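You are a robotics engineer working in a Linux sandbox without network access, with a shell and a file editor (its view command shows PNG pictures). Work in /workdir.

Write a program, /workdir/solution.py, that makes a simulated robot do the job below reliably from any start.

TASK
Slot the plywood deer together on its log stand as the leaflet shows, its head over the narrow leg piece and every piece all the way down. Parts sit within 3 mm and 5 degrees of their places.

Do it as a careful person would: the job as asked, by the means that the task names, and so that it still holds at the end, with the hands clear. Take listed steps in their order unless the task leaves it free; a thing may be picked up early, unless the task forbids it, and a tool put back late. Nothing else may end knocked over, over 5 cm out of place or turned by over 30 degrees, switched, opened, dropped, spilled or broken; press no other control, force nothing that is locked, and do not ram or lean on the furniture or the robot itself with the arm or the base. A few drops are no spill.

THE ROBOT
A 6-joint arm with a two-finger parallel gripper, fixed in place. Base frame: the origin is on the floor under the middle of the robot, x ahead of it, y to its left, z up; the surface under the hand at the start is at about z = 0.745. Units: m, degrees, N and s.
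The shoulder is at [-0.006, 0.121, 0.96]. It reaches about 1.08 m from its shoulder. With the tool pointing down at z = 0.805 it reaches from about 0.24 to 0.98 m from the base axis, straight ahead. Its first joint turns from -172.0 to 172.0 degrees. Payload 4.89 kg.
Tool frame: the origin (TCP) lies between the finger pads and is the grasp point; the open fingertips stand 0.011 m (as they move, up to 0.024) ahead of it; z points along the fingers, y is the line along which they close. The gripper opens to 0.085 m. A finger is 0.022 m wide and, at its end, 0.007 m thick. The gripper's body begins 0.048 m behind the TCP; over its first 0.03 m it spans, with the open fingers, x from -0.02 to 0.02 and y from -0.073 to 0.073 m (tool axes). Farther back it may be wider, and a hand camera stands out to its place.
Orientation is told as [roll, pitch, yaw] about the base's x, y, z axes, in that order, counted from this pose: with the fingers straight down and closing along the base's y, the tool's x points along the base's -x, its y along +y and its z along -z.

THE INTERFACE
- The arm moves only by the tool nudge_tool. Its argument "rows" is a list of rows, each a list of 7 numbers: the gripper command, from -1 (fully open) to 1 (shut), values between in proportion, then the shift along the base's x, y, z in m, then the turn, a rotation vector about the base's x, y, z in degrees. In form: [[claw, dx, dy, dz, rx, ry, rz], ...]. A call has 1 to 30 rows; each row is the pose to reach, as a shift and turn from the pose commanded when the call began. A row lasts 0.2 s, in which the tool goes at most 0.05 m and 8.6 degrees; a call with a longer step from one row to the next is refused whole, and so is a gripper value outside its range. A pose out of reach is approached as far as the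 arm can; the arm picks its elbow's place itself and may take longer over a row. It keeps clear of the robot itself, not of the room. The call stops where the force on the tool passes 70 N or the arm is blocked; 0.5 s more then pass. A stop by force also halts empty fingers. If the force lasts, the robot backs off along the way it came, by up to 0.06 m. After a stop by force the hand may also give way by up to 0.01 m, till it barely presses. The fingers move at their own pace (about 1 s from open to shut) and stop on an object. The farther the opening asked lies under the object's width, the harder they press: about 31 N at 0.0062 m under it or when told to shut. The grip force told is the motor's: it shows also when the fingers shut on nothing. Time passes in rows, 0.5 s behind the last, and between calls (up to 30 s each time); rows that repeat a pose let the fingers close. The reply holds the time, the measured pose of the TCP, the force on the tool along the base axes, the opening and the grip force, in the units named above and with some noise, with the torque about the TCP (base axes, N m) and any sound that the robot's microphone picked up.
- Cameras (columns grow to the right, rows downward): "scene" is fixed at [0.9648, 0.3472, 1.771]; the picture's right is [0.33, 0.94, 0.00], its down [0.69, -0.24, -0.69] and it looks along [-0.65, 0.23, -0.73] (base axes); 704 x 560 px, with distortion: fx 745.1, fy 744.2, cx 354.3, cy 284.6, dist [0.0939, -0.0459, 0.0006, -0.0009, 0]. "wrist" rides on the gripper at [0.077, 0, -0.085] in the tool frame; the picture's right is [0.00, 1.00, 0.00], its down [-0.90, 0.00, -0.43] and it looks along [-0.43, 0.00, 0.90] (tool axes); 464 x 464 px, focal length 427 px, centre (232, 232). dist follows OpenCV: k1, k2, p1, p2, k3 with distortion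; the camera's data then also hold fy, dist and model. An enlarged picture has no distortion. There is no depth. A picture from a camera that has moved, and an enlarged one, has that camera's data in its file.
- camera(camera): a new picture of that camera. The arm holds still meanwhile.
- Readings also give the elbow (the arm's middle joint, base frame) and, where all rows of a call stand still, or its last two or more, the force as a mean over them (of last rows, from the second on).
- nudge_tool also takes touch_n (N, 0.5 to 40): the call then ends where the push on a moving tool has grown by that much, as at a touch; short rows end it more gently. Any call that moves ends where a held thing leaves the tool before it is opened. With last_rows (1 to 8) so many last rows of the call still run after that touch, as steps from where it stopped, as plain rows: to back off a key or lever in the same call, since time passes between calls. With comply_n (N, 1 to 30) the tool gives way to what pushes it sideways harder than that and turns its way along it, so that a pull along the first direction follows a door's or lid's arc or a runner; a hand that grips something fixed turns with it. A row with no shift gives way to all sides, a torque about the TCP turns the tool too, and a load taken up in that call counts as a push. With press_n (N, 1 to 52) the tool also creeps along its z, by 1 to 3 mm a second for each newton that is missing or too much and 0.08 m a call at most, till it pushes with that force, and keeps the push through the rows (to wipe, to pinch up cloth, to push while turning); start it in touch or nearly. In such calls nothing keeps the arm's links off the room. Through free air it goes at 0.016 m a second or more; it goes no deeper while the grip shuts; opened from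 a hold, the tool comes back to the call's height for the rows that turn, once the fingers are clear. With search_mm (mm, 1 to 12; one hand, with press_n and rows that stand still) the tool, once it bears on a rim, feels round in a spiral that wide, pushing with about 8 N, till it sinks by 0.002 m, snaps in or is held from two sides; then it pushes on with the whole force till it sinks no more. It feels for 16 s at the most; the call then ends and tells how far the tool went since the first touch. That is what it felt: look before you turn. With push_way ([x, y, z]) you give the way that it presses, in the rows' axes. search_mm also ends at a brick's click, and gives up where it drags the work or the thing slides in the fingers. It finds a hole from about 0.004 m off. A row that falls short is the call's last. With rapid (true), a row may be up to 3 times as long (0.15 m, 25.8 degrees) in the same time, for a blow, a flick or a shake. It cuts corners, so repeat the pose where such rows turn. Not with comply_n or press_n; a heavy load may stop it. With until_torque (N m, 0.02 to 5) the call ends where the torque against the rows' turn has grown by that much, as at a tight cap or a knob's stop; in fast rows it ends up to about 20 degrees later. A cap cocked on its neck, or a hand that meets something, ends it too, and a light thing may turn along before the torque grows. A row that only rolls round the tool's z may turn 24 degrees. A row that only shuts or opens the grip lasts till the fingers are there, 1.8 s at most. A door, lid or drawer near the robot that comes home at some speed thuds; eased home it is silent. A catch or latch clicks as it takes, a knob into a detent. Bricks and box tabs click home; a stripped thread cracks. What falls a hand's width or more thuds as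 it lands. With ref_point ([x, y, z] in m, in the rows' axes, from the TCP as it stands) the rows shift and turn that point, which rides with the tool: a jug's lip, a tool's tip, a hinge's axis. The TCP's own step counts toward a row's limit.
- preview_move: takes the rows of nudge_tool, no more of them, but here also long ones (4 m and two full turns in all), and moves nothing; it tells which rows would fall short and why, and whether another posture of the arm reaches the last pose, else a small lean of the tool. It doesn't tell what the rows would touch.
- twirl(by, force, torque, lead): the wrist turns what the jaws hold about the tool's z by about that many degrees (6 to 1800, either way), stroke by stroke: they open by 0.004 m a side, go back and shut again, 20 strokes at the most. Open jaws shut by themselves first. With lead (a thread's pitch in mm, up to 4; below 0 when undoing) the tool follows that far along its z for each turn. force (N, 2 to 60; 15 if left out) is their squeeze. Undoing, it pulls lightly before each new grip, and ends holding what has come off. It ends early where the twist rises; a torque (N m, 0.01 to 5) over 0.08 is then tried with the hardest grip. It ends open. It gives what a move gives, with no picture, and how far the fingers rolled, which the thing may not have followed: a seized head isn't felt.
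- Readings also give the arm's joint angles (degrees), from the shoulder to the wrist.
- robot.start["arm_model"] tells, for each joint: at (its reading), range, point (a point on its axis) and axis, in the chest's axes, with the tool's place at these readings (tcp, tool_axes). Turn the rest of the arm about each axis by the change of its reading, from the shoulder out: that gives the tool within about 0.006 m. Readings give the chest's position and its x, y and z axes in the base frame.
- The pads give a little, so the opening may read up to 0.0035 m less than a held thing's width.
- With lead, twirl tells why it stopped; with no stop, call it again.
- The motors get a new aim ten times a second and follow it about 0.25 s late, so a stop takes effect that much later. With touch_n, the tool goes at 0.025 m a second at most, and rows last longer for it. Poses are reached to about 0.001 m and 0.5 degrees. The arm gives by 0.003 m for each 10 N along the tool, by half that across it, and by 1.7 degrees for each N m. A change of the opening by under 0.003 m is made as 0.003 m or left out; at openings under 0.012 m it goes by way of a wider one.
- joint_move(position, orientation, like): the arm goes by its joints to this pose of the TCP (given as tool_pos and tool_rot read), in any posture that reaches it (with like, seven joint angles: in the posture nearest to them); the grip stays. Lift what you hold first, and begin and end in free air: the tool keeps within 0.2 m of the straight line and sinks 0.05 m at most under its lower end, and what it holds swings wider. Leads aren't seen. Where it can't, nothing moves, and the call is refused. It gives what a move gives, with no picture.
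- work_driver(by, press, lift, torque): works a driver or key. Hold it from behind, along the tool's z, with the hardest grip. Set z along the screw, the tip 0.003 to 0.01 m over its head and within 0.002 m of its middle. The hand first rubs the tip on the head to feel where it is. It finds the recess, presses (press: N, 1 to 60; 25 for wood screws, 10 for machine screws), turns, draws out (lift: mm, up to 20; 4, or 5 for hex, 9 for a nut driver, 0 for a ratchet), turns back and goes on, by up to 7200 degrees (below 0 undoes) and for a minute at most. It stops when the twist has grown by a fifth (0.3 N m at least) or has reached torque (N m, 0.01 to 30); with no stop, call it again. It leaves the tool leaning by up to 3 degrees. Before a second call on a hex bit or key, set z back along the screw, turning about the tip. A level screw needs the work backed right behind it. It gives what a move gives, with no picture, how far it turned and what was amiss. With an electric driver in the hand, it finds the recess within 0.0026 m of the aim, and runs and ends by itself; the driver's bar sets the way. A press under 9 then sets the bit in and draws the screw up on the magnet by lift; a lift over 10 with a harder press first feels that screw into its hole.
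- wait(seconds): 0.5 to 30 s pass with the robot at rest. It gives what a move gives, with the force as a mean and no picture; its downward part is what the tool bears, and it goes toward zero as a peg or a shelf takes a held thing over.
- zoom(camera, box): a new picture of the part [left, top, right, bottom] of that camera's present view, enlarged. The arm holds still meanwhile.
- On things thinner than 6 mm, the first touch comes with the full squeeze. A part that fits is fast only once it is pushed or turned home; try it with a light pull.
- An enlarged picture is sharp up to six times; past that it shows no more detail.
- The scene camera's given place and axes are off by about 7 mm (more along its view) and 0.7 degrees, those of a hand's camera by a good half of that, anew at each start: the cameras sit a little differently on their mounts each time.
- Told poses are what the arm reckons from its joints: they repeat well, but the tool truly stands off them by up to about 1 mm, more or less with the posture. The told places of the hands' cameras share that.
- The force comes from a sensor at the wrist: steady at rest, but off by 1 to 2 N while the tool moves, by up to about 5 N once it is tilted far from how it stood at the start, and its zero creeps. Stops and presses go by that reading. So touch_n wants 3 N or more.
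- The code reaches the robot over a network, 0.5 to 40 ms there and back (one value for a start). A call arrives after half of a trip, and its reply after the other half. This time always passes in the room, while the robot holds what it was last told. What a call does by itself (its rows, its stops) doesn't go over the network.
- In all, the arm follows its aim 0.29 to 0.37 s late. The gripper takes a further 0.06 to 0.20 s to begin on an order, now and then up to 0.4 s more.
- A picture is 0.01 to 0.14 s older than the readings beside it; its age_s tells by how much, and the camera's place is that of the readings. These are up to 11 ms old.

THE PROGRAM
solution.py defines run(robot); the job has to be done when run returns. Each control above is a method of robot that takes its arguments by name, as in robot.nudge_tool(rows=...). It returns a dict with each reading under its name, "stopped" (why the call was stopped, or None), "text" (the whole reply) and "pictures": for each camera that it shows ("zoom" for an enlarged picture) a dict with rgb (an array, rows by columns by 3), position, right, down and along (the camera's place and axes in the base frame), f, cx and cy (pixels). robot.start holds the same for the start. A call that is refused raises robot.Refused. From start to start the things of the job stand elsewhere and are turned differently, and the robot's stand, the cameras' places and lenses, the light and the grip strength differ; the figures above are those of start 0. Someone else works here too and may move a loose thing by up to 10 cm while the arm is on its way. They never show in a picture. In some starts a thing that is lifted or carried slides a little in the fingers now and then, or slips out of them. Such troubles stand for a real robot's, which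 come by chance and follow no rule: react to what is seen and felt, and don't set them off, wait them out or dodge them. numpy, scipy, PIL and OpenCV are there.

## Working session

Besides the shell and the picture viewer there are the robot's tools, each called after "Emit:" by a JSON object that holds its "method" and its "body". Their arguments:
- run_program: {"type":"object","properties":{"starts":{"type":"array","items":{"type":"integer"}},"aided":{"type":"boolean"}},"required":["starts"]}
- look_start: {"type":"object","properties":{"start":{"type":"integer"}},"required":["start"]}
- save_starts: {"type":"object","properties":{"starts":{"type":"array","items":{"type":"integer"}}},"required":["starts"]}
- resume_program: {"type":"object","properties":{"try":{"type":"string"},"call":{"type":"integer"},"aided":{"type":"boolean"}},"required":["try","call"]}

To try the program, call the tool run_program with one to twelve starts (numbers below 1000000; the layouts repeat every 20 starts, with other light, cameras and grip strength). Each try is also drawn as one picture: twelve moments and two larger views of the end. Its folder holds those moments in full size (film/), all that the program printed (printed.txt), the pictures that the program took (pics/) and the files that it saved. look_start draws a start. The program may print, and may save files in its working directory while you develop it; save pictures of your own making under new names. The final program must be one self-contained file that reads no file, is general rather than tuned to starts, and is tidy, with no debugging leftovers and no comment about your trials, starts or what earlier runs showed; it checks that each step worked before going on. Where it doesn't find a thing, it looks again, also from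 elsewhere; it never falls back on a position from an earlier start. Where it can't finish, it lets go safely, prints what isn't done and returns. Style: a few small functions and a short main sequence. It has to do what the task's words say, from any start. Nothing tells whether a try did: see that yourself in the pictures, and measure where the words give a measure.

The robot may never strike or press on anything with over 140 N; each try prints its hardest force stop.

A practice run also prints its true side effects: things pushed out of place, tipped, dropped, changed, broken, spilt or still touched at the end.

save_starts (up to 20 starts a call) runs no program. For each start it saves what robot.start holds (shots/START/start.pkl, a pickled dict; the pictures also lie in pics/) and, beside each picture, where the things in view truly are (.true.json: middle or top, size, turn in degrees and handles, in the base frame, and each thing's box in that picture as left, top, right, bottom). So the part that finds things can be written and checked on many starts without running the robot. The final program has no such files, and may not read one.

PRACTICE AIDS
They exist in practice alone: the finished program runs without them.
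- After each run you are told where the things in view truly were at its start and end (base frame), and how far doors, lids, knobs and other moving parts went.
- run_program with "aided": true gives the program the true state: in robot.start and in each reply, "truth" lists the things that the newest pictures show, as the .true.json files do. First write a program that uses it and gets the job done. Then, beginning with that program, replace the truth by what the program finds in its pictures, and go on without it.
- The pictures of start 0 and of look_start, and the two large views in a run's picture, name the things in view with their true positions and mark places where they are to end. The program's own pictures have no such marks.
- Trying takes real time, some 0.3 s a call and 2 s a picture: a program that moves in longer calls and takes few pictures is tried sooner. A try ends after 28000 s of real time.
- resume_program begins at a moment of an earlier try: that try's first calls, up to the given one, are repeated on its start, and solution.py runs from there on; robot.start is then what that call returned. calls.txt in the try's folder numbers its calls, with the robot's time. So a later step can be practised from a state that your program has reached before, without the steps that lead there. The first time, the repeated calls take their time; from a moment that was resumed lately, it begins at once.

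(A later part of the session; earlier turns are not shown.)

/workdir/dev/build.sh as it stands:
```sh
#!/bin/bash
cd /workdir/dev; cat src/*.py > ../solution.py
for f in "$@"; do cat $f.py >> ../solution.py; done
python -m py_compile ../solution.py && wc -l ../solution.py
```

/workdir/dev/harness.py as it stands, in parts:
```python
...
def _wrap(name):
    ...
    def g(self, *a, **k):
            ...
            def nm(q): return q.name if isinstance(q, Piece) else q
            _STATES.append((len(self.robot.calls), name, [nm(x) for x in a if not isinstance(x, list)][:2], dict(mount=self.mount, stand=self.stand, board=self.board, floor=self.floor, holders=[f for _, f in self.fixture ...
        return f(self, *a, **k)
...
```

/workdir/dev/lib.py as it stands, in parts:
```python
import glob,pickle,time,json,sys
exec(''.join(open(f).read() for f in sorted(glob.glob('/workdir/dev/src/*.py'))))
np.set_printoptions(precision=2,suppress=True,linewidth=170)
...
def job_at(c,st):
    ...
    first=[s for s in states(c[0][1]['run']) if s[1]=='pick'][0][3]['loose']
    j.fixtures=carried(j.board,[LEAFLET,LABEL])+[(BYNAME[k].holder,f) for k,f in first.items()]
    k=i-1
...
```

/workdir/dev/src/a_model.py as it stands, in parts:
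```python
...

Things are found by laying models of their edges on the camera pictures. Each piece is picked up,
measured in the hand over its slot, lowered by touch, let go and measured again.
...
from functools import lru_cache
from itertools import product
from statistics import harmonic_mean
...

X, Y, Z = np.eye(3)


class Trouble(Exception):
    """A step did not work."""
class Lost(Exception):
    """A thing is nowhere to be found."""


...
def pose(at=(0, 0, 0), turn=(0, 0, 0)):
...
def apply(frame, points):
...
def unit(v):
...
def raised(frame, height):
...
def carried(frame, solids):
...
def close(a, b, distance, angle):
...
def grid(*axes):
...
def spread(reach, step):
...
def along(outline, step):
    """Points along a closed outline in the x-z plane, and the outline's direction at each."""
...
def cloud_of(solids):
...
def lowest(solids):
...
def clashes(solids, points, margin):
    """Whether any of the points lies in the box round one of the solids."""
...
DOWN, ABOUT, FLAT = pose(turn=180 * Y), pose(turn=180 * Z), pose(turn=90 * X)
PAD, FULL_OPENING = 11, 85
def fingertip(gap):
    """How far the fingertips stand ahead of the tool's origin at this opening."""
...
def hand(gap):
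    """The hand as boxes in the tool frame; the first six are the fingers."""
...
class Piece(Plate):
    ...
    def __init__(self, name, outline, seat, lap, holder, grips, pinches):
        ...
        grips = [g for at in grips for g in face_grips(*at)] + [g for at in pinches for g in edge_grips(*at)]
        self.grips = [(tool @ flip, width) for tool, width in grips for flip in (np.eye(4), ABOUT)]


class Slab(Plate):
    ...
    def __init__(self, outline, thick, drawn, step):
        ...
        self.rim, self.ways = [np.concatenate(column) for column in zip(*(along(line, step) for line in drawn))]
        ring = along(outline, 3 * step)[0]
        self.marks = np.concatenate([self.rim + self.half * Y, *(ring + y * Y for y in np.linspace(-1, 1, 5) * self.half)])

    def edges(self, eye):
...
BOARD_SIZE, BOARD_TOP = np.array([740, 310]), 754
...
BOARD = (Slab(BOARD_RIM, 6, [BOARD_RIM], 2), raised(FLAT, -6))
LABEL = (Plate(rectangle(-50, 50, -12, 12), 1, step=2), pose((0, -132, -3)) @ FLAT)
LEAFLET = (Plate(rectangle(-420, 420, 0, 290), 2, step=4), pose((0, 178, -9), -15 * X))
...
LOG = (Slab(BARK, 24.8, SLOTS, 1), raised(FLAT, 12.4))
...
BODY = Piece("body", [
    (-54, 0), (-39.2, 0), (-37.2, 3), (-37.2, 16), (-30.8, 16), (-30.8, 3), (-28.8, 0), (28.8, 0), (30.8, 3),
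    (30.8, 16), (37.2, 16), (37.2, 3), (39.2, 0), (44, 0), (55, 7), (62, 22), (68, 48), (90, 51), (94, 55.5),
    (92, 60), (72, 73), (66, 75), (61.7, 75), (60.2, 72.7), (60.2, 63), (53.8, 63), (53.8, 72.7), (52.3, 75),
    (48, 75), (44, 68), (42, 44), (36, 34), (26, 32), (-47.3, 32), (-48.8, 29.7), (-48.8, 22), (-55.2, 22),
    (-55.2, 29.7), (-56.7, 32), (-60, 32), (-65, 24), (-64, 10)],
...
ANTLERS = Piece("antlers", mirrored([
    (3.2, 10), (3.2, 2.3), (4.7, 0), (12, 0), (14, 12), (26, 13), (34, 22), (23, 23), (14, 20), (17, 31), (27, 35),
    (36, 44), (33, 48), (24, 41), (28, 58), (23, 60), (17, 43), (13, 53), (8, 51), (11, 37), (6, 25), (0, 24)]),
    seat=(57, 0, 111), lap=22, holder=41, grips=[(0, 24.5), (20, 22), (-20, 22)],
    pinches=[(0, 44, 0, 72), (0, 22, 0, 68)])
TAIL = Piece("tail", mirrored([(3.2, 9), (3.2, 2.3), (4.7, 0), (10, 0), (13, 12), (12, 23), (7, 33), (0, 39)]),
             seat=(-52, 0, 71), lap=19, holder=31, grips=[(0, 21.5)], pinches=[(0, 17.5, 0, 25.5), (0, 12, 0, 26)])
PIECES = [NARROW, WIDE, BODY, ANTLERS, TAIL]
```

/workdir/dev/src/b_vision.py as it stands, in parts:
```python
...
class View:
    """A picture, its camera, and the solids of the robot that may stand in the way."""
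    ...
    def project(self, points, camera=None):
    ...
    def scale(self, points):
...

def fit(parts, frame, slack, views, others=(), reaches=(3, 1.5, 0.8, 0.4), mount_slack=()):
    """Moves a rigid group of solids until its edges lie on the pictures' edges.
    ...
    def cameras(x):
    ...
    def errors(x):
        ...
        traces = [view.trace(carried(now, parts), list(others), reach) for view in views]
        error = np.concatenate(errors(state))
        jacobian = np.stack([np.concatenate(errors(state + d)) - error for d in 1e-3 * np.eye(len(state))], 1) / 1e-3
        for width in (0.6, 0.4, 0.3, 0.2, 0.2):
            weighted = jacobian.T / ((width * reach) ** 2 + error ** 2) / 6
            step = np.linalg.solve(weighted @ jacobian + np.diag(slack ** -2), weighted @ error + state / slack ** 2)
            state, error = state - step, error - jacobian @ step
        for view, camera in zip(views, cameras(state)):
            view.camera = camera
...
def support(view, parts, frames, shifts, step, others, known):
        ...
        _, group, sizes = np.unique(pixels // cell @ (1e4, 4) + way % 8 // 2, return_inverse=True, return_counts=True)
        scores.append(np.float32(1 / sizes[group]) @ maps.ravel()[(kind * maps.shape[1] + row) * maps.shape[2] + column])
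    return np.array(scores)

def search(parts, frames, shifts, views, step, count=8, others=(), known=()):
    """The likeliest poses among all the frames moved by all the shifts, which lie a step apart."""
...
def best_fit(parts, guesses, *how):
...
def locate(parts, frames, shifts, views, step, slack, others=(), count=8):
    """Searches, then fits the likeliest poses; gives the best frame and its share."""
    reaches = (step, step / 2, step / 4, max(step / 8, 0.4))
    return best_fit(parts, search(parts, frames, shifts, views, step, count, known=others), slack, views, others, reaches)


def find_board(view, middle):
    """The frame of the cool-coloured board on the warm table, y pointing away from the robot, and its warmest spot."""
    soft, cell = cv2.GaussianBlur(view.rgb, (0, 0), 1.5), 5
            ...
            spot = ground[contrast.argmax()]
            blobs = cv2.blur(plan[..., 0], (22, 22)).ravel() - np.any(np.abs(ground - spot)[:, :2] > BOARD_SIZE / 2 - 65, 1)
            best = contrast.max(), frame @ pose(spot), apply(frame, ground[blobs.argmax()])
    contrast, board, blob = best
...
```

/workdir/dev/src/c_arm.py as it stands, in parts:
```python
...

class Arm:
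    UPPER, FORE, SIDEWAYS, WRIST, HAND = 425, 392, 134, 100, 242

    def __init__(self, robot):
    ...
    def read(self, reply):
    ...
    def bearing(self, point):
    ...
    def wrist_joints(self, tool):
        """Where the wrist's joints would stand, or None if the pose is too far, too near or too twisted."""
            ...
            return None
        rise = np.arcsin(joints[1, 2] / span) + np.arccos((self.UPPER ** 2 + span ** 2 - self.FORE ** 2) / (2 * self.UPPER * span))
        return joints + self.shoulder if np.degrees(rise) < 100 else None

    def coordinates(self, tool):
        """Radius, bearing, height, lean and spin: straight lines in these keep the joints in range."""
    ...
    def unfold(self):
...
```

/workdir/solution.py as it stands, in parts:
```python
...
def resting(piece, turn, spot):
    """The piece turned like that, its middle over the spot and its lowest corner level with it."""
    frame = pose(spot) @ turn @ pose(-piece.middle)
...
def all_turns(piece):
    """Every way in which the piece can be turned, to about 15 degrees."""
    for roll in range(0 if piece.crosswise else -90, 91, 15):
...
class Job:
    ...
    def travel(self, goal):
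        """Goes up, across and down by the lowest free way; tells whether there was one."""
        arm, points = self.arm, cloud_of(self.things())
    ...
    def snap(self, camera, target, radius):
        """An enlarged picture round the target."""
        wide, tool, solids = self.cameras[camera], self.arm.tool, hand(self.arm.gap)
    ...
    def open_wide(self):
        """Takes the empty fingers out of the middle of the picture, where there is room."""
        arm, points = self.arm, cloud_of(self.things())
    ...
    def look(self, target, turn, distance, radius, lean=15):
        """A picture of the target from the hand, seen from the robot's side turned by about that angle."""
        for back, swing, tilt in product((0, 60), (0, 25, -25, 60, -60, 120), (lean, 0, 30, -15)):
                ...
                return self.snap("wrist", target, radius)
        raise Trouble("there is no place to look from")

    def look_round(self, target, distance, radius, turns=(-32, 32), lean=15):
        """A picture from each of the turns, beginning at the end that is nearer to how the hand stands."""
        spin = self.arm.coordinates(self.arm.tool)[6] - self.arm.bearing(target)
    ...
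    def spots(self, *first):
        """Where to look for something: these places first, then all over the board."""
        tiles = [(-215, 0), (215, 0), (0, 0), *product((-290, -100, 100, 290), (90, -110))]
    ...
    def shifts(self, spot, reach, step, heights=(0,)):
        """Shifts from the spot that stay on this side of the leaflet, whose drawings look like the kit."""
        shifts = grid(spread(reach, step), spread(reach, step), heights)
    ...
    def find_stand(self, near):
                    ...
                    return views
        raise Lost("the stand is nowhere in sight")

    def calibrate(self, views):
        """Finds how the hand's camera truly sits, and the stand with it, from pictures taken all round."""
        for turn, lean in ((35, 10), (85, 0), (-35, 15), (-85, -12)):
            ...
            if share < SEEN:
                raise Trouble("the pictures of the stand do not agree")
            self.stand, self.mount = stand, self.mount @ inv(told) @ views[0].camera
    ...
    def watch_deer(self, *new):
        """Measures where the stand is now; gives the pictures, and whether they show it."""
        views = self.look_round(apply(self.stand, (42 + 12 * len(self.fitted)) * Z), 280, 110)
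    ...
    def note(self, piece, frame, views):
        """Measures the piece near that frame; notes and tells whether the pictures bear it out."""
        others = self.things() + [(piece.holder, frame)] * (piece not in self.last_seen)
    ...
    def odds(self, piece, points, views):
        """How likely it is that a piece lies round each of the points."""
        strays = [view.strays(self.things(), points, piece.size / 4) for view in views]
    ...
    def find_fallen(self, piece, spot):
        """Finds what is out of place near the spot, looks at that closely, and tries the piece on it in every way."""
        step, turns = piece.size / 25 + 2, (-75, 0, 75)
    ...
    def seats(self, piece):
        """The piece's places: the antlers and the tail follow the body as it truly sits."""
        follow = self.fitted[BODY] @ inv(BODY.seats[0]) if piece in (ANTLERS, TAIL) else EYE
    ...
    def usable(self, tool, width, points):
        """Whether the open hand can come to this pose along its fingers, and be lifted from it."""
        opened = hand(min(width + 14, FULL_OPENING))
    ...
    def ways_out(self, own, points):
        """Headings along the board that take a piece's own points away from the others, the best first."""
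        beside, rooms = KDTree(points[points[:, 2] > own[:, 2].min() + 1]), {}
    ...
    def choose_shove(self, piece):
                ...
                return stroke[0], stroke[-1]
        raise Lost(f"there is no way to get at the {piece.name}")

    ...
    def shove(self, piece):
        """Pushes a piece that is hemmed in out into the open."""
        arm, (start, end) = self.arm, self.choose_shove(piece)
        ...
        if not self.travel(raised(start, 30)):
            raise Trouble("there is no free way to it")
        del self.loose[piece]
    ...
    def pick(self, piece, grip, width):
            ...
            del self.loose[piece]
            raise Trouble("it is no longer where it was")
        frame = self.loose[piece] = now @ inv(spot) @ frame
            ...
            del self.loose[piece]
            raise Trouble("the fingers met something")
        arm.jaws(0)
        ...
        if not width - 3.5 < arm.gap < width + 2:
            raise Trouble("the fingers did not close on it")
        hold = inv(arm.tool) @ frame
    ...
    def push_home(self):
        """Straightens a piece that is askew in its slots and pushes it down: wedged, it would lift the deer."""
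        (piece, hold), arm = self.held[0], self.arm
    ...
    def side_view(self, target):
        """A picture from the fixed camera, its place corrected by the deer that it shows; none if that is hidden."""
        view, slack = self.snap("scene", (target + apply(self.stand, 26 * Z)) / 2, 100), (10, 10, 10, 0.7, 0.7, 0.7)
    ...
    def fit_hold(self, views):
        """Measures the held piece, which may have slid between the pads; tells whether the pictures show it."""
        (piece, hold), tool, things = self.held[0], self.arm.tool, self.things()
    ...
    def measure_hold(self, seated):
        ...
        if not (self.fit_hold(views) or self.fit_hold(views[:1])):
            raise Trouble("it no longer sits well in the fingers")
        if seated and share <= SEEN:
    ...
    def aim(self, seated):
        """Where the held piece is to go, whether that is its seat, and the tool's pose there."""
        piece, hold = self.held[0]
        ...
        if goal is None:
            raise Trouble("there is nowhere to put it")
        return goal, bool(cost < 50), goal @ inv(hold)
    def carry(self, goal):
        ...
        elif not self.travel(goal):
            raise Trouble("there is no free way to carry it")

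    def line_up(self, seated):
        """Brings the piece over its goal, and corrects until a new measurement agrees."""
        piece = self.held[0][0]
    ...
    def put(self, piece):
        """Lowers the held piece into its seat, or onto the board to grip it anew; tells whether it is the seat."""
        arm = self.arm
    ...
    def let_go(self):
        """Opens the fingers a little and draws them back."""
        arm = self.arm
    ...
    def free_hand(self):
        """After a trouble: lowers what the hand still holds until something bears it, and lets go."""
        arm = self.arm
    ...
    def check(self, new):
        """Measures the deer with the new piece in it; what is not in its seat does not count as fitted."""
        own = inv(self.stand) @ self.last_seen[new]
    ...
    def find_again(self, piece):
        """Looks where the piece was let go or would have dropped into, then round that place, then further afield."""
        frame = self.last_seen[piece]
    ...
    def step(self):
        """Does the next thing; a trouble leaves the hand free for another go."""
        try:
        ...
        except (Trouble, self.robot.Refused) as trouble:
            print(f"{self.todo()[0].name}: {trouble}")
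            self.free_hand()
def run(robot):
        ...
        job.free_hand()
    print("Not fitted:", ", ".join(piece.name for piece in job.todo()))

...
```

```bash
cd /workdir; cp -r dev/src dev/src_bak1; python - <<'E'
import re
def edit(name, pairs):
    p='/workdir/dev/src/'+name; s=open(p).read()
    for a,b in pairs:
        assert s.count(a)==1,(name,a,s.count(a))
        s=s.replace(a,b)
    open(p,'w').write(s)

edit('a_model.py',[
("X, Y, Z = np.eye(3)\n","X, Y, Z = np.eye(3)\nORIGIN = np.eye(4)\n"),
('''    """A thing is nowhere to be found."""''','''    """A thing cannot be found or got at."""'''),
('''        ring = along(outline, 3 * step)[0]
        self.marks = np.concatenate([self.rim + self.half * Y, *(ring + y * Y for y in np.linspace(-1, 1, 5) * self.half)])
''','''        ring, layers = along(outline, 3 * step)[0], np.linspace(-self.half, self.half, 5)
        self.marks = np.concatenate([self.rim + self.half * Y, *(ring + y * Y for y in layers)])
'''),
("for flip in (np.eye(4), ABOUT)]","for flip in (ORIGIN, ABOUT)]"),
])

edit('b_vision.py',[
('''def fit(parts, frame, slack, views, others=(), reaches=(3, 1.5, 0.8, 0.4), mount_slack=()):''',
'''def settle(errors, state, slack, reach):
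    """The state that makes the errors small, heeding outliers less and less, and straying little beyond the slack."""
    error = np.concatenate(errors(state))
    jacobian = np.stack([np.concatenate(errors(state + d)) - error for d in 1e-3 * np.eye(len(state))], 1) / 1e-3
    for width in (0.6, 0.4, 0.3, 0.2, 0.2):
        weighted = jacobian.T / ((width * reach) ** 2 + error ** 2) / 6
        step = np.linalg.solve(weighted @ jacobian + np.diag(slack ** -2), weighted @ error + state / slack ** 2)
        state, error = state - step, error - jacobian @ step
    return state


def fit(parts, frame, slack, views, others=(), reaches=(3, 1.5, 0.8, 0.4), mount_slack=()):'''),
('''        error = np.concatenate(errors(state))
        jacobian = np.stack([np.concatenate(errors(state + d)) - error for d in 1e-3 * np.eye(len(state))], 1) / 1e-3
        for width in (0.6, 0.4, 0.3, 0.2, 0.2):
            weighted = jacobian.T / ((width * reach) ** 2 + error ** 2) / 6
            step = np.linalg.solve(weighted @ jacobian + np.diag(slack ** -2), weighted @ error + state / slack ** 2)
            state, error = state - step, error - jacobian @ step
        for view''','''        state = settle(errors, state, slack, reach)
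        for view'''),
('''        scores.append(np.float32(1 / sizes[group]) @ maps.ravel()[(kind * maps.shape[1] + row) * maps.shape[2] + column])
''','''        found = maps.ravel()[(kind * maps.shape[1] + row) * maps.shape[2] + column]
        scores.append(np.float32(1 / sizes[group]) @ found)
'''),
('''    reaches = (step, step / 2, step / 4, max(step / 8, 0.4))
    return best_fit(parts, search(parts, frames, shifts, views, step, count, known=others), slack, views, others, reaches)
''','''    guesses = search(parts, frames, shifts, views, step, count, known=others)
    return best_fit(parts, guesses, slack, views, others, (step, step / 2, step / 4, max(step / 8, 0.4)))
'''),
('''            blobs = cv2.blur(plan[..., 0], (22, 22)).ravel() - np.any(np.abs(ground - spot)[:, :2] > BOARD_SIZE / 2 - 65, 1)
''','''            inland = np.all(np.abs(ground - spot)[:, :2] <= BOARD_SIZE / 2 - 65, 1)
            blobs = np.where(inland, cv2.blur(plan[..., 0], (22, 22)).ravel(), -1)
'''),
('''    """The frame of the cool-coloured board on the warm table, y pointing away from the robot, and its warmest spot."""''',
 '''    """The frame of the cool-coloured board on the warm table, y away from the robot, and the warmest spot on it."""'''),
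])

edit('c_arm.py',[
('''class Arm:
    UPPER''','''class Arm:
    """Moves the tool, keeping track of the pose last commanded and of whether the fingers hold something."""
    UPPER'''),
('''        rise = np.arcsin(joints[1, 2] / span) + np.arccos((self.UPPER ** 2 + span ** 2 - self.FORE ** 2) / (2 * self.UPPER * span))
        return joints + self.shoulder if np.degrees(rise) < 100 else None
''','''        bend = np.arccos((self.UPPER ** 2 + span ** 2 - self.FORE ** 2) / (2 * self.UPPER * span))
        return joints + self.shoulder if np.degrees(np.arcsin(joints[1, 2] / span) + bend) < 100 else None
'''),
])
E
cat > dev/src/d_job.py <<'E'
# ---------------------------------------------------------------- the job

SURE, SEEN, POOR = 0.55, 0.4, 0.28  # shares of a model's edges that the pictures bear out
ON_BOARD, FREE = (4, 4, 0.5, 0.01, 0.01, 3), (4, 4, 3, 4, 4, 4)  # slacks for a fit
IN_SEAT = (2.2, 4)  # how far a fitted piece may be off its seat
HEADROOM, SHOVE = 88, 60
SHOVE_YAWS = (90, -90, 0, 180, 60, -60, 120, -120, 30, -30, 150, -150)
MOST_STEPS = 20


def resting(piece, turn, spot):
    """The piece turned like that, its middle over the spot and its lowest corner level with it."""
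    frame = pose(spot) @ turn @ pose(-piece.middle)
    return raised(frame, spot[2] - lowest([(piece, frame)]))


def all_turns(piece):
    """Every way in which the piece can be turned, to about 15 degrees."""
    for roll in range(0 if piece.crosswise else -90, 91, 15):
        yaws = np.linspace(0, 360, int(24 * np.cos(np.radians(roll))) + 1, endpoint=False)
        for yaw, pitch in product(yaws, range(0, 360, 15)):
            yield pose(turn=yaw * Z) @ pose(turn=roll * X) @ pose(turn=pitch * Y)


def resting_turns(piece):
    """Ways to set a piece down, ranked: upright, on a side edge, upside down, flat with its top to the robot."""
    for rank, pitches in enumerate([[0], [90, -90], [180]] if piece.crosswise else [[0]], 1):
        yaws = (90, -90, 45, -45, 135, -135, 0, 180)
        yield rank, [pose(turn=yaw * Z) @ pose(turn=pitch * Y) for yaw, pitch in product(yaws, pitches)]
    yield 4, [pose(turn=(yaw - roll) * Z) @ pose(turn=roll * X) for roll, yaw in product((90, -90), (0, 30, -30))]


class Job:
    def __init__(self, robot):
        self.robot, self.arm = robot, Arm(robot)
        self.cameras = {name: View(picture) for name, picture in robot.start["pictures"].items()}
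        self.lens = inv(self.arm.tool) @ self.cameras["wrist"].camera
        self.mount = ORIGIN  # how the hand's camera truly sits, from where it is told to
        self.board = self.stand = None
        self.floor = BOARD_TOP
        self.fixtures = []   # the leaflet and the holders
        self.loose = {}      # piece: its frame
        self.fitted = {}     # piece: its frame in the stand's
        self.homes = {}      # piece: its frame in its holder
        self.last_seen = {}  # piece: its frame when it was last seen or let go
        self.held = []       # the piece in the hand, with its frame in the tool's
        self.missed = []     # tool poses at which a grip failed

    # what stands where

    def deer(self):
        return [LOG, *self.fitted.items()]

    def things(self, but=None):
        deer = [] if self.stand is None else carried(self.stand, self.deer())
        return [solid for solid in [*self.fixtures, *self.loose.items(), *deer] if solid[0] is not but]

    def known(self):
        """Everything whose edges are to be expected in a picture."""
        return self.things() + carried(self.board, [BOARD, LABEL])

    def free(self, tool, solids, points, margin, height=0):
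        """Whether the arm reaches the pose with these solids clear of the points, and that high over the board."""
        joints, solids = self.arm.wrist_joints(tool), carried(tool, solids)
        if joints is None or lowest(solids) < self.floor + max(height, margin):
            return False
        return norm(points - joints[:, None], axis=2).min() > 75 and not clashes(solids, points, margin)

    def travel(self, goal):
        """Goes up, across and down by the lowest free way; tells whether there was one."""
        arm, points, solids = self.arm, cloud_of(self.things()), hand(self.arm.gap) + self.held
        height = HEADROOM if norm((goal - arm.tool)[:2, 3]) > 30 else 0
        if not self.free(goal, solids, points, 2):
            return False
        for up, down in sorted(product((0, 20, 40, 60, 80, 105, 130, 160, 200), repeat=2), key=sum):
            start, end = raised(arm.tool, up), raised(goal, down)
            if (all(self.free(f, solids, points, 8, height) for f in (start, end))
                    and all(self.free(f, solids, points, 8, height) for f in arm.path(start, end, 25))
                    and all(self.free(f, solids, points, 2) for f in arm.path(end, goal, 20))):
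                for frame in compress((start, end, goal), (up, True, down)):
                    arm.move(frame, 30 if self.held else 40)
                return True
        return False

    # looking

    def snap(self, camera, target, radius):
        """An enlarged picture round the target."""
        wide, tool, solids = self.cameras[camera], self.arm.tool, hand(self.arm.gap)
        if camera == "wrist":
            wide.camera, solids = tool @ self.lens @ self.mount, solids[:7]
        half = np.clip(radius * wide.scale(target), wide.size.min() / 12, wide.size.min() / 2)
        middle = np.clip(wide.project(target), half, wide.size - half)
        reply = self.robot.zoom(camera=camera, box=np.rint([*middle - half, *middle + half]).astype(int).tolist())
        view = View(reply["pictures"]["zoom"], carried(tool, solids + self.held))
        if camera == "wrist":
            view.camera = view.camera @ self.mount
        return view

    def open_wide(self):
        """Takes the empty fingers out of the middle of the picture, where there is room."""
        arm, points = self.arm, cloud_of(self.things())
        if not self.held and arm.gap < FULL_OPENING - 3 and self.free(arm.tool, hand(FULL_OPENING), points, 10):
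            arm.jaws(FULL_OPENING)

    def look(self, target, turn, distance, radius, lean=15):
        """A picture of the target from the hand, seen from the robot's side turned by about that angle."""
        for back, swing, tilt in product((0, 60), (0, 25, -25, 60, -60, 120), (lean, 0, 30, -15)):
            tool = pose(turn=(self.arm.bearing(target) + turn + swing) * Z) @ pose(turn=-tilt * Y) @ DOWN
            tool[:3, 3] = target - apply(tool @ self.lens, (distance + back) * Z)
            if self.travel(tool):
                self.open_wide()
                return self.snap("wrist", target, radius)
        raise Trouble("there is no place to look from")

    def look_round(self, target, distance, radius, turns=(-32, 32), lean=15):
        """A picture from each of the turns, beginning at the end that is nearer to how the hand stands."""
        spin = self.arm.coordinates(self.arm.tool)[6] - self.arm.bearing(target)
        order = 1 if abs(turns[0] - spin) < abs(turns[-1] - spin) else -1
        return [self.look(target, turn, distance, radius, lean) for turn in turns[::order]][::order]

    def spots(self, *first):
        """Where to look for something: these places first, then all over the board."""
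        tiles = [(-215, 0), (215, 0), (0, 0), *product((-290, -100, 100, 290), (90, -110))]
        return [np.array([*spot[:2], self.floor]) for spot in [*first, *apply(self.board, np.insert(tiles, 2, 0, 1))]]

    def shifts(self, spot, reach, step, heights=(0,)):
        """Shifts from the spot that stay on this side of the leaflet, whose drawings look like the kit."""
        shifts = grid(spread(reach, step), spread(reach, step), heights)
        return shifts[apply(inv(self.board), spot + shifts)[:, 1] < BOARD_SIZE[1] / 2 + 15]

    def find_stand(self, near):
        """Finds the stand, with whatever is fitted to it; gives the close picture of it."""
        for spot in self.spots(near):
            views = [self.look(spot + 20 * Z, 0, 360, 200, lean=0)]
            frames = [pose(spot, yaw * Z) for yaw in range(0, 360, 8)]
            frame, share = locate(self.deer(), frames, self.shifts(spot, 140, 4), views, 4, ON_BOARD)
            if share > SEEN:
                views = [self.look(apply(frame, 26 * Z), 0, 260, 100 if self.fitted else 75, lean=0)]
                frames, shifts = [frame, frame @ ABOUT], grid(spread(12, 2), spread(12, 2), [0])
                frame, share = locate(self.deer(), frames, shifts, views, 3, (4, 4, 5, 0.01, 0.01, 3))
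                if share > SURE:
                    self.stand = frame
                    return views
        raise Lost("the stand is nowhere in sight")

    def calibrate(self, views):
        """Finds how the hand's camera truly sits, and the stand with it, from pictures taken all round."""
        slack, mount_slack, reaches = (6, 6, 4, 0.01, 0.01, 3), (4, 4, 4, 0.5, 0.5, 0.5), (8, 5, 3, 1.5, 0.8, 0.4)
        for turn, lean in ((35, 10), (85, 0), (-35, 15), (-85, -12)):
            views.append(self.look(apply(self.stand, 26 * Z), turn, 220, 60, lean))
            told = views[0].camera
            stand, share = fit([LOG], self.stand, slack, views, (), reaches, mount_slack)
            if share < SEEN:
                raise Trouble("the pictures of the stand do not agree")
            self.stand, self.mount = stand, self.mount @ inv(told) @ views[0].camera
        self.floor = self.stand[2, 3]

    def watch_deer(self, *new):
        """Measures where the stand is now; gives the pictures, and whether they show it."""
        views = self.look_round(apply(self.stand, (42 + 12 * len(self.fitted)) * Z), 280, 110)
        frames = [self.stand @ pose(turn=yaw * Z) for yaw in spread(12, 4)]
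        parts, shifts = self.deer() + list(new), grid(spread(30, 3), spread(30, 3), [0])
        guesses = [self.stand] + search(parts, frames, shifts, views, 3, count=2)
        stand, share = best_fit(parts, guesses, (3, 3, 0.1, 0.01, 0.01, 2), views)
        if share > POOR:
            self.stand = stand
        return views, share > POOR

    def note(self, piece, frame, views):
        """Measures the piece near that frame; notes and tells whether the pictures bear it out."""
        holder = [] if self.homes else [(piece.holder, frame)]
        frame, share = fit([(piece, ORIGIN)], frame, FREE, views, self.things() + holder, (6, 3, 1.5, 0.8, 0.4))
        if share > SURE:
            self.loose[piece] = frame
        return share > SURE

    def inspect(self, piece, frame):
        return self.note(piece, frame, self.look_round(apply(frame, piece.middle), 240, piece.size / 2 + 15))

    def find_upright(self, piece, spot, views):
        frames = [resting(piece, pose(turn=yaw * Z), spot) for yaw in range(0, 180 if piece.crosswise else 360, 10)]
        frame, share = locate([(piece, ORIGIN)], frames, self.shifts(spot, 150, 5), views, 5, FREE, self.things())
        return share > SEEN and self.inspect(piece, frame)

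    def odds(self, piece, points, views):
        """How likely it is that a piece lies round each of the points."""
        strays = [view.strays(self.known(), points, piece.size / 4) for view in views]
        return np.exp(np.log(np.add(strays, 0.004)).mean(0))

    def find_fallen(self, piece, spot):
        """Finds what is out of place near the spot, looks at that closely, and tries the piece on it in every way."""
        step, turns = piece.size / 25 + 2, (-75, 0, 75)
        points = spot + self.shifts(spot, 170, step, np.arange(-5, 175, step))
        odds = self.odds(piece, points, self.look_round(spot + 20 * Z, 380, 220, turns, lean=0))
        odds *= np.exp(-(norm((points - spot)[:, :2], axis=1) / 200) ** 2)
        for _ in range(2):
            if odds.max() < 0.012:
                break
            target = points[odds.argmax()]
            near = norm(points - target, axis=1) < piece.size / 2 + 45
            views = self.look_round(target, 280, piece.size / 2 + 50, turns, lean=0)
            shifts = points[near][np.argsort(-odds[near] * self.odds(piece, points[near], views))[:800]] - target
            frames = [pose(target) @ turn @ pose(-piece.middle) for turn in all_turns(piece)]
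            frame, share = locate([(piece, ORIGIN)], frames, shifts, views, step, FREE, self.known(), count=30)
            if self.note(piece, frame, views) or share > SEEN and self.inspect(piece, frame):
                return True
            odds[near] = 0
        return False

    def find_again(self, piece):
        """Looks where the piece was let go or would have dropped into, then round that place, then further afield."""
        frame = self.last_seen[piece]
        if norm((frame - self.stand)[:2, 3]) < 130:
            self.watch_deer()
        places = [place for place in [*self.seats(piece), self.homes[piece]]
                  if close(raised(place, (frame - place)[2, 3]), frame, 20, 60)]
        if lowest([(piece, frame)]) < self.floor + 30:
            places.append(frame)
        if any(self.inspect(piece, place) for place in places):
            return
        if not any(self.find_fallen(piece, spot) for spot in self.spots(apply(frame, piece.middle))):
            raise Lost(f"no sign of the {piece.name}")

    def survey(self):
        """Looks over the board until it has seen all the pieces standing; gives the wide pictures."""
        missing, taken = PIECES, []
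        for spot in self.spots():
            views = self.look_round(spot + 20 * Z, 380, 220)
            missing = [piece for piece in missing if not self.find_upright(piece, spot, views)]
            taken += views
            if not missing:
                break
        return taken

    def measure_board(self, views):
        frames = [self.board @ pose(turn=yaw * Z) for yaw in (-2, 0, 2)]
        shifts = grid(spread(60, 6), spread(36, 6), [0]) @ self.board[:3, :3].T
        board, share = locate([BOARD], frames, shifts, views, 6, ON_BOARD, carried(self.stand, [LOG]), count=3)
        if share > POOR:
            self.board = board

    def take_stock(self):
        """Finds the board, the stand and the pieces."""
        self.board, blob = find_board(self.snap("scene", self.arm.tool[:3, 3], 5000), self.arm.shoulder)
        self.fixtures, self.loose = carried(self.board, [LEAFLET]), {}
        self.arm.unfold()
        self.calibrate(self.find_stand(blob))
        self.measure_board(self.survey())
        self.fixtures = carried(self.board, [LEAFLET]) + [(piece.holder, frame) for piece, frame in self.loose.items()]
        self.homes = {piece: self.loose.get(piece, raised(self.board, 50)) for piece in PIECES}
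        self.last_seen = dict(self.homes)

    # planning

    def seats(self, piece):
        """The piece's places: the antlers and the tail follow the body as it truly sits."""
        follow = self.fitted[BODY] @ inv(BODY.seats[0]) if piece in (ANTLERS, TAIL) else ORIGIN
        return [self.stand @ follow @ seat for seat in piece.seats]

    def rests(self, piece):
        """Free places on the board to set the piece down, as (rank, frame)."""
        points, spots = cloud_of(self.things(piece)), apply(self.board, grid(spread(300, 50), spread(100, 50), [0]))
        room = np.array([norm(points[:, :2] - spot[:2], axis=1).min() for spot in spots]) - piece.size / 2
        stretch = np.abs(norm(spots - self.arm.shoulder, axis=1) - 680)
        spots = spots[np.argsort(0.02 * stretch - np.minimum(room, 25))[:8]]
        return [(rank, resting(piece, pose(turn=self.arm.bearing(spot) * Z) @ turn, (*spot[:2], self.floor)))
                for rank, turns in resting_turns(piece) for spot, turn in product(spots, turns)]

    def usable(self, tool, width, points):
        """Whether the open hand can come to this pose along its fingers, and be lifted from it."""
        opened, lift = hand(min(width + 14, FULL_OPENING)), max(40, self.floor + HEADROOM + 70 - tool[2, 3])
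        return (all(self.free(tool @ pose(-back * Z), opened, points, 0.3) for back in (0, 15, 30, 50))
                and self.arm.wrist_joints(raised(tool, lift)) is not None)

    def destination(self, piece, grip, width, goals):
        """The best of the (rank, frame) goals that this grip serves, as (cost, frame); seats have rank 0."""
        points, served = cloud_of(self.things(piece)), []
        for rank, goal in goals:
            if served and rank:
                break
            tool = goal @ grip
            if (not rank or not clashes([(piece, goal)], points, 8)) and self.usable(tool, width, points):
                away = self.stand[:3, 0] + unit((tool[:3, 3] - self.arm.shoulder) * (1, 1, 0))
                served.append((100 * rank + 10 * tool[2, 2] + 0.1 * tool[:3, 0] @ away, goal))
        return min(served, key=lambda way: way[0], default=(np.inf, None))

    def choose_grip(self, piece):
        """A grip and its width: one that serves the seat if there is one, else one that serves a better rest."""
        points, frame = cloud_of(self.things()), self.loose[piece]
        grips = [(grip, width) for grip, width in piece.grips if self.usable(frame @ grip, width, points)
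                 and not any(close(frame @ grip, tool, 4, 8) for tool in self.missed)]
        for goals in ([(0, seat) for seat in self.seats(piece)], self.rests(piece)):
            costs = [self.destination(piece, grip, width, goals)[0] + (20 if width > 6 else 0) for grip, width in grips]
            if min(costs, default=np.inf) < np.inf:
                return grips[np.argmin(costs + 0.01 * np.arange(len(costs)))]
        return None, None

    def ways_out(self, own, points):
        """Headings along the board that take a piece's own points away from the others, the best first."""
        beside, rooms = KDTree(points[points[:, 2] > own[:, 2].min() + 1]), {}
        for heading in range(0, 360, 15):
            way = apply(pose(turn=heading * Z), SHOVE * X)
            gaps = [min(beside.query(own + share * way)[0].min(), 35) for share in (0.15, 0.3, 0.6, 1, 1)]
            if min(gaps) > 2 and np.all(np.abs(apply(inv(self.board), own.mean(0) + way)[:2]) < BOARD_SIZE / 2 - 15):
                rooms[heading] = np.prod(gaps)
        return sorted(rooms, key=rooms.get, reverse=True)

    def choose_shove(self, piece):
        """The tool's first and last pose in a push with shut fingers that brings the piece into the open."""
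        own, points = cloud_of([(piece, self.loose[piece])]), cloud_of(self.things(piece))
        middle = (*own.mean(0)[:2], max(own[:, 2].min(), self.floor) + 2.5 + fingertip(0))
        for heading, yaw, aside in product(self.ways_out(own, points), SHOVE_YAWS, (0, 6, -6)):
            line = [pose(middle, heading * Z) @ pose((x, aside, 0), yaw * Z) @ DOWN for x in range(-110, SHOVE, 5)]
            touch = np.argmax([clashes(carried(tool, hand(0)), own, 2) for tool in line])
            stroke = line[max(touch - 1, 0):touch + SHOVE // 5]
            if all(self.free(tool, hand(0), points, 2) for tool in [*stroke, raised(stroke[0], 30)]):
                return stroke[0], stroke[-1]
        raise Lost(f"there is no way to get at the {piece.name}")

    # picking up

    def shove(self, piece):
        """Pushes a piece that is hemmed in out into the open."""
        arm, (start, end) = self.arm, self.choose_shove(piece)
        arm.jaws(0)
        if not self.travel(raised(start, 30)):
            raise Trouble("there is no free way to it")
        del self.loose[piece]
        arm.feel(start)
        arm.feel(pose((end - start)[:3, 3]) @ arm.tool)
        self.last_seen[piece] = pose((arm.tool - start)[:3, 3]) @ self.last_seen[piece]
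        arm.move(raised(pose(0.05 * (start - end)[:3, 3]) @ arm.tool, 40), 15)

    def last_look(self, piece, frame):
        """The frame of a piece that the hand hovers over, once a new picture shows that it is still there."""
        spot = pose(apply(frame, piece.middle))
        view, parts = self.snap("wrist", spot[:3, 3], piece.size / 2 + 10), carried(inv(spot), [(piece, frame)])
        now, share = fit(parts, spot, (1, 1, 0.1, 0.2, 0.2, 1), [view], self.things(), (2, 1, 0.5))
        if share < SEEN or not close(now, spot, 2.5, 3):
            raise Trouble("it is no longer where it was")
        return now @ inv(spot) @ frame

    def pick(self, piece, grip, width):
        """Comes to the piece along the fingers and shuts them on it."""
        arm, frame = self.arm, self.loose[piece]
        back = max(30, np.max(-apply(inv(grip), piece.hull)[:, 2]) + 34) if width == 6 else 40
        arm.jaws(width + 14)
        self.missed.append(frame @ grip)
        if not self.travel(frame @ grip @ pose(-back * Z)):
            raise Trouble("there is no free way to it")
        frame = self.last_look(piece, self.loose.pop(piece))
        arm.move(frame @ grip @ pose(-(back - 8) * Z))
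        arm.feel(frame @ grip)
        if not close(arm.tool, frame @ grip, 2, 3):
            raise Trouble("the fingers met something")
        arm.jaws(0)
        if not width - 3.5 < arm.gap < width + 2:
            raise Trouble("the fingers did not close on it")
        offset = (inv(arm.tool) @ frame - inv(grip))[:3, 3] * (1, 0, 1)  # the pads centre it along y
        arm.holding, self.held = arm.gap, [(piece, pose(offset) @ inv(grip))]
        self.missed.pop()

    # putting in

    def push_home(self):
        """Straightens a piece that is askew in its slots and pushes it down: wedged, it would lift the deer."""
        (piece, hold), arm = self.held[0], self.arm
        for seat in self.seats(piece):
            if close(arm.tool @ hold, seat, piece.lap - 2, 30):
                arm.feel(raised(seat @ inv(hold), -1))
                return close(arm.tool @ hold, seat, 3, 3)
        return False

    def side_view(self, target):
        """A picture from the fixed camera, its place corrected by the deer that it shows; none if that is hidden."""
        view, slack = self.snap("scene", (target + apply(self.stand, 26 * Z)) / 2, 100), (10, 10, 10, 0.7, 0.7, 0.7)
        guesses = search(self.deer(), [self.stand], grid(spread(45, 3), spread(45, 3), [0]), [view], 3, 4, view.blocks)
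        seen, share = best_fit(self.deer(), guesses, slack, [view])
        view.camera = self.stand @ inv(seen) @ view.camera
        return [view] if share > SURE else []

    def fit_hold(self, views):
        """Measures the held piece, which may have slid between the pads; tells whether the pictures show it."""
        (piece, hold), tool, things = self.held[0], self.arm.tool, self.things()
        pads, play = tool @ pose(12 * Z), 0.3 if self.arm.holding < 8 else 2
        own = inv(pads) @ tool @ hold
        kept, kept_share = fit([(piece, own)], pads, (0.3, 0.4, 0.3, play, 0.2, play), views, things, (1.5, 0.8, 0.5))
        frames = [kept @ pose(turn=angle * Y) for angle in spread(27, 3)]
        shifts = grid(spread(6, 2), [0], np.arange(-2, 21, 2)) @ pads[:3, :3].T
        guesses = search([(piece, own)], frames, shifts, views, 2, others=views[0].blocks)
        slid, share = best_fit([(piece, own)], guesses, (3, 0.3, 3, play, 4, play), views, things, (2, 1, 0.5))
        if max(share, kept_share) < POOR:
            return False
        self.held = [(piece, inv(tool) @ (slid if share > kept_share + 0.25 / len(views) ** 2 else kept) @ own)]
        return True

    def measure_hold(self, to_seat):
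        """Measures the deer and the held piece, from the hand and, if the arm is not in the way, from the side."""
        piece, hold = self.held[0]
        foot = apply(self.arm.tool @ hold, piece.middle * (1, 1, 0.3))
        views = [self.snap("wrist", foot, piece.size / 3 + 45)]
        stand, share = fit(self.deer(), self.stand, (2, 2, 0.1, 0.01, 0.01, 1), views)
        if to_seat and share > SEEN:
            self.stand = stand
            views += self.side_view(foot)
        for view in views:
            view.blocks.pop()  # the held piece, which is now the one to be measured
        if not (self.fit_hold(views) or self.fit_hold(views[:1])):
            raise Trouble("it no longer sits well in the fingers")
        if to_seat and share <= SEEN:
            self.find_stand(self.stand[:3, 3])

    def aim(self, to_seat):
        """Where the held piece is to go, whether that is its seat, and the tool's pose there."""
        piece, hold = self.held[0]
        seats = [(0, seat) for seat in self.seats(piece) if to_seat]
        cost, goal = self.destination(piece, inv(hold), self.arm.holding, seats + self.rests(piece))
        if goal is None:
            raise Trouble("there is nowhere to put it")
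        return goal, bool(cost < 50), goal @ inv(hold)

    def hover(self, tool, to_seat, gap):
        """Carries the held piece to that gap over where it begins to enter its slots, or over its rest."""
        goal = raised(tool, gap + (self.held[0][0].lap if to_seat else 0))
        if close(goal, self.arm.tool, 20, 15):
            self.arm.move(goal, 7)
        elif not self.travel(goal):
            raise Trouble("there is no free way to carry it")

    def line_up(self, to_seat):
        """Brings the piece over its goal, and corrects until a new measurement agrees."""
        goal, to_seat, tool = self.aim(to_seat)
        for _ in range(4):
            self.hover(tool, to_seat, 22)
            self.measure_hold(to_seat)
            before, (goal, to_seat, tool) = tool, self.aim(to_seat)
            if close(before, tool, 2, 2):
                break
        return goal, to_seat, tool

    def put(self, piece):
        """Lowers the held piece into its seat, or onto the board to grip it anew; tells whether it is the seat."""
        arm, nudges = self.arm, [0 * X, 0 * X, 1.3 * X, -1.3 * X, 1.3 * Y, -1.3 * Y]
        arm.move(raised(arm.tool, 16 if lowest(carried(arm.tool, self.held)) < self.floor + 5 else piece.lap + 4), 5)
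        while True:
            goal, to_seat, tool = self.line_up(to_seat=bool(nudges))
            if to_seat:
                tool = pose(goal[:3, :3] @ nudges.pop(0)) @ tool
            self.hover(tool, to_seat, 12)
            arm.feel(raised(tool, -1 if to_seat else -4))
            if to_seat and arm.tool[2, 3] - tool[2, 3] > 3:
                self.measure_hold(to_seat)
            if not to_seat or close(arm.tool @ self.held[0][1], goal, 4.5, 4):
                return to_seat
            arm.move(raised(arm.tool, piece.lap + 15 - (arm.tool - tool)[2, 3]), 6)

    def let_go(self):
        """Opens the fingers a little and draws them back."""
        arm = self.arm
        for piece, hold in self.held:
            self.last_seen[piece] = arm.tool @ hold
        self.held = []
        arm.jaws(arm.gap + 14)
        if arm.wrist_joints(arm.tool @ pose(-55 * Z)) is not None:
            arm.move(arm.tool @ pose(-55 * Z), 15)

    def free_hand(self):
        """After a trouble: lowers what the hand still holds until something bears it, and lets go."""
        arm = self.arm
        with suppress(Trouble):
            if arm.holding:
                arm.feel(raised(arm.tool, self.floor - lowest(carried(arm.tool, self.held))))
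        with suppress(Trouble):
            self.let_go()

    def check(self, new):
        """Measures the deer with the new piece in it; what is not in its seat does not count as fitted."""
        own = inv(self.stand) @ self.last_seen[new]
        views, there = self.watch_deer((new, own))
        if not there:
            self.find_stand(self.stand[:3, 3])
            views, _ = self.watch_deer((new, own))
        self.fitted[new] = own
        for piece, own in list(self.fitted.items()):
            frame, share = fit([(piece, ORIGIN)], self.stand @ own, [2] * 6, views, self.things(piece), (2, 1, 0.5))
            self.fitted[piece], self.last_seen[piece] = inv(self.stand) @ frame, frame
            if share < SEEN or not any(close(self.fitted[piece], seat, *IN_SEAT) for seat in piece.seats):
                del self.fitted[piece]

    # the sequence

    def todo(self):
        return [piece for piece in PIECES if piece not in self.fitted]

    def fit_in(self, piece):
        """Brings the piece into its seat, or at least to where it can be gripped better."""
        if piece not in self.loose:
            self.find_again(piece)
        frame = self.last_seen[piece] = self.loose[piece]
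        if any(close(frame, seat, *IN_SEAT) for seat in self.seats(piece)):
            del self.loose[piece]
            self.check(piece)
            return
        grip, width = self.choose_grip(piece)
        if grip is None:
            self.shove(piece)
            return
        self.pick(piece, grip, width)
        seated = self.push_home() or self.put(piece)
        self.let_go()
        if seated:
            self.check(piece)

    def step(self):
        """Does the next thing; a trouble leaves the hand free for another go."""
        try:
            if self.homes:
                self.fit_in(self.todo()[0])
            else:
                self.take_stock()
        except (Trouble, self.robot.Refused) as trouble:
            print(f"{self.todo()[0].name}: {trouble}")
            self.free_hand()


def run(robot):
    job = Job(robot)
    try:
        for _ in range(MOST_STEPS):
            job.step()
            if not job.todo():
                return
    except Lost as lost:
        print(lost)
        job.free_hand()
    print("Not fitted:", ", ".join(piece.name for piece in job.todo()))
E
sed -i 's/^from itertools import product/from itertools import compress, product/' dev/src/a_model.py
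sed -i 's/self.fixtures\[2:\]/self.fixtures[1:]/' dev/harness.py
sed -i 's/carried(j.board,\[LEAFLET,LABEL\])/carried(j.board,[LEAFLET])/' dev/lib.py
echo "EYE=ORIGIN" >> dev/lib.py
dev/build.sh; awk 'length>120{print FILENAME": "FNR": "length}' solution.py; python -m pyflakes solution.py 2>&1 | head; dev/build.sh harness
```

```text
1100 ../solution.py
python3.13: No module named pyflakes
1155 ../solution.py
```

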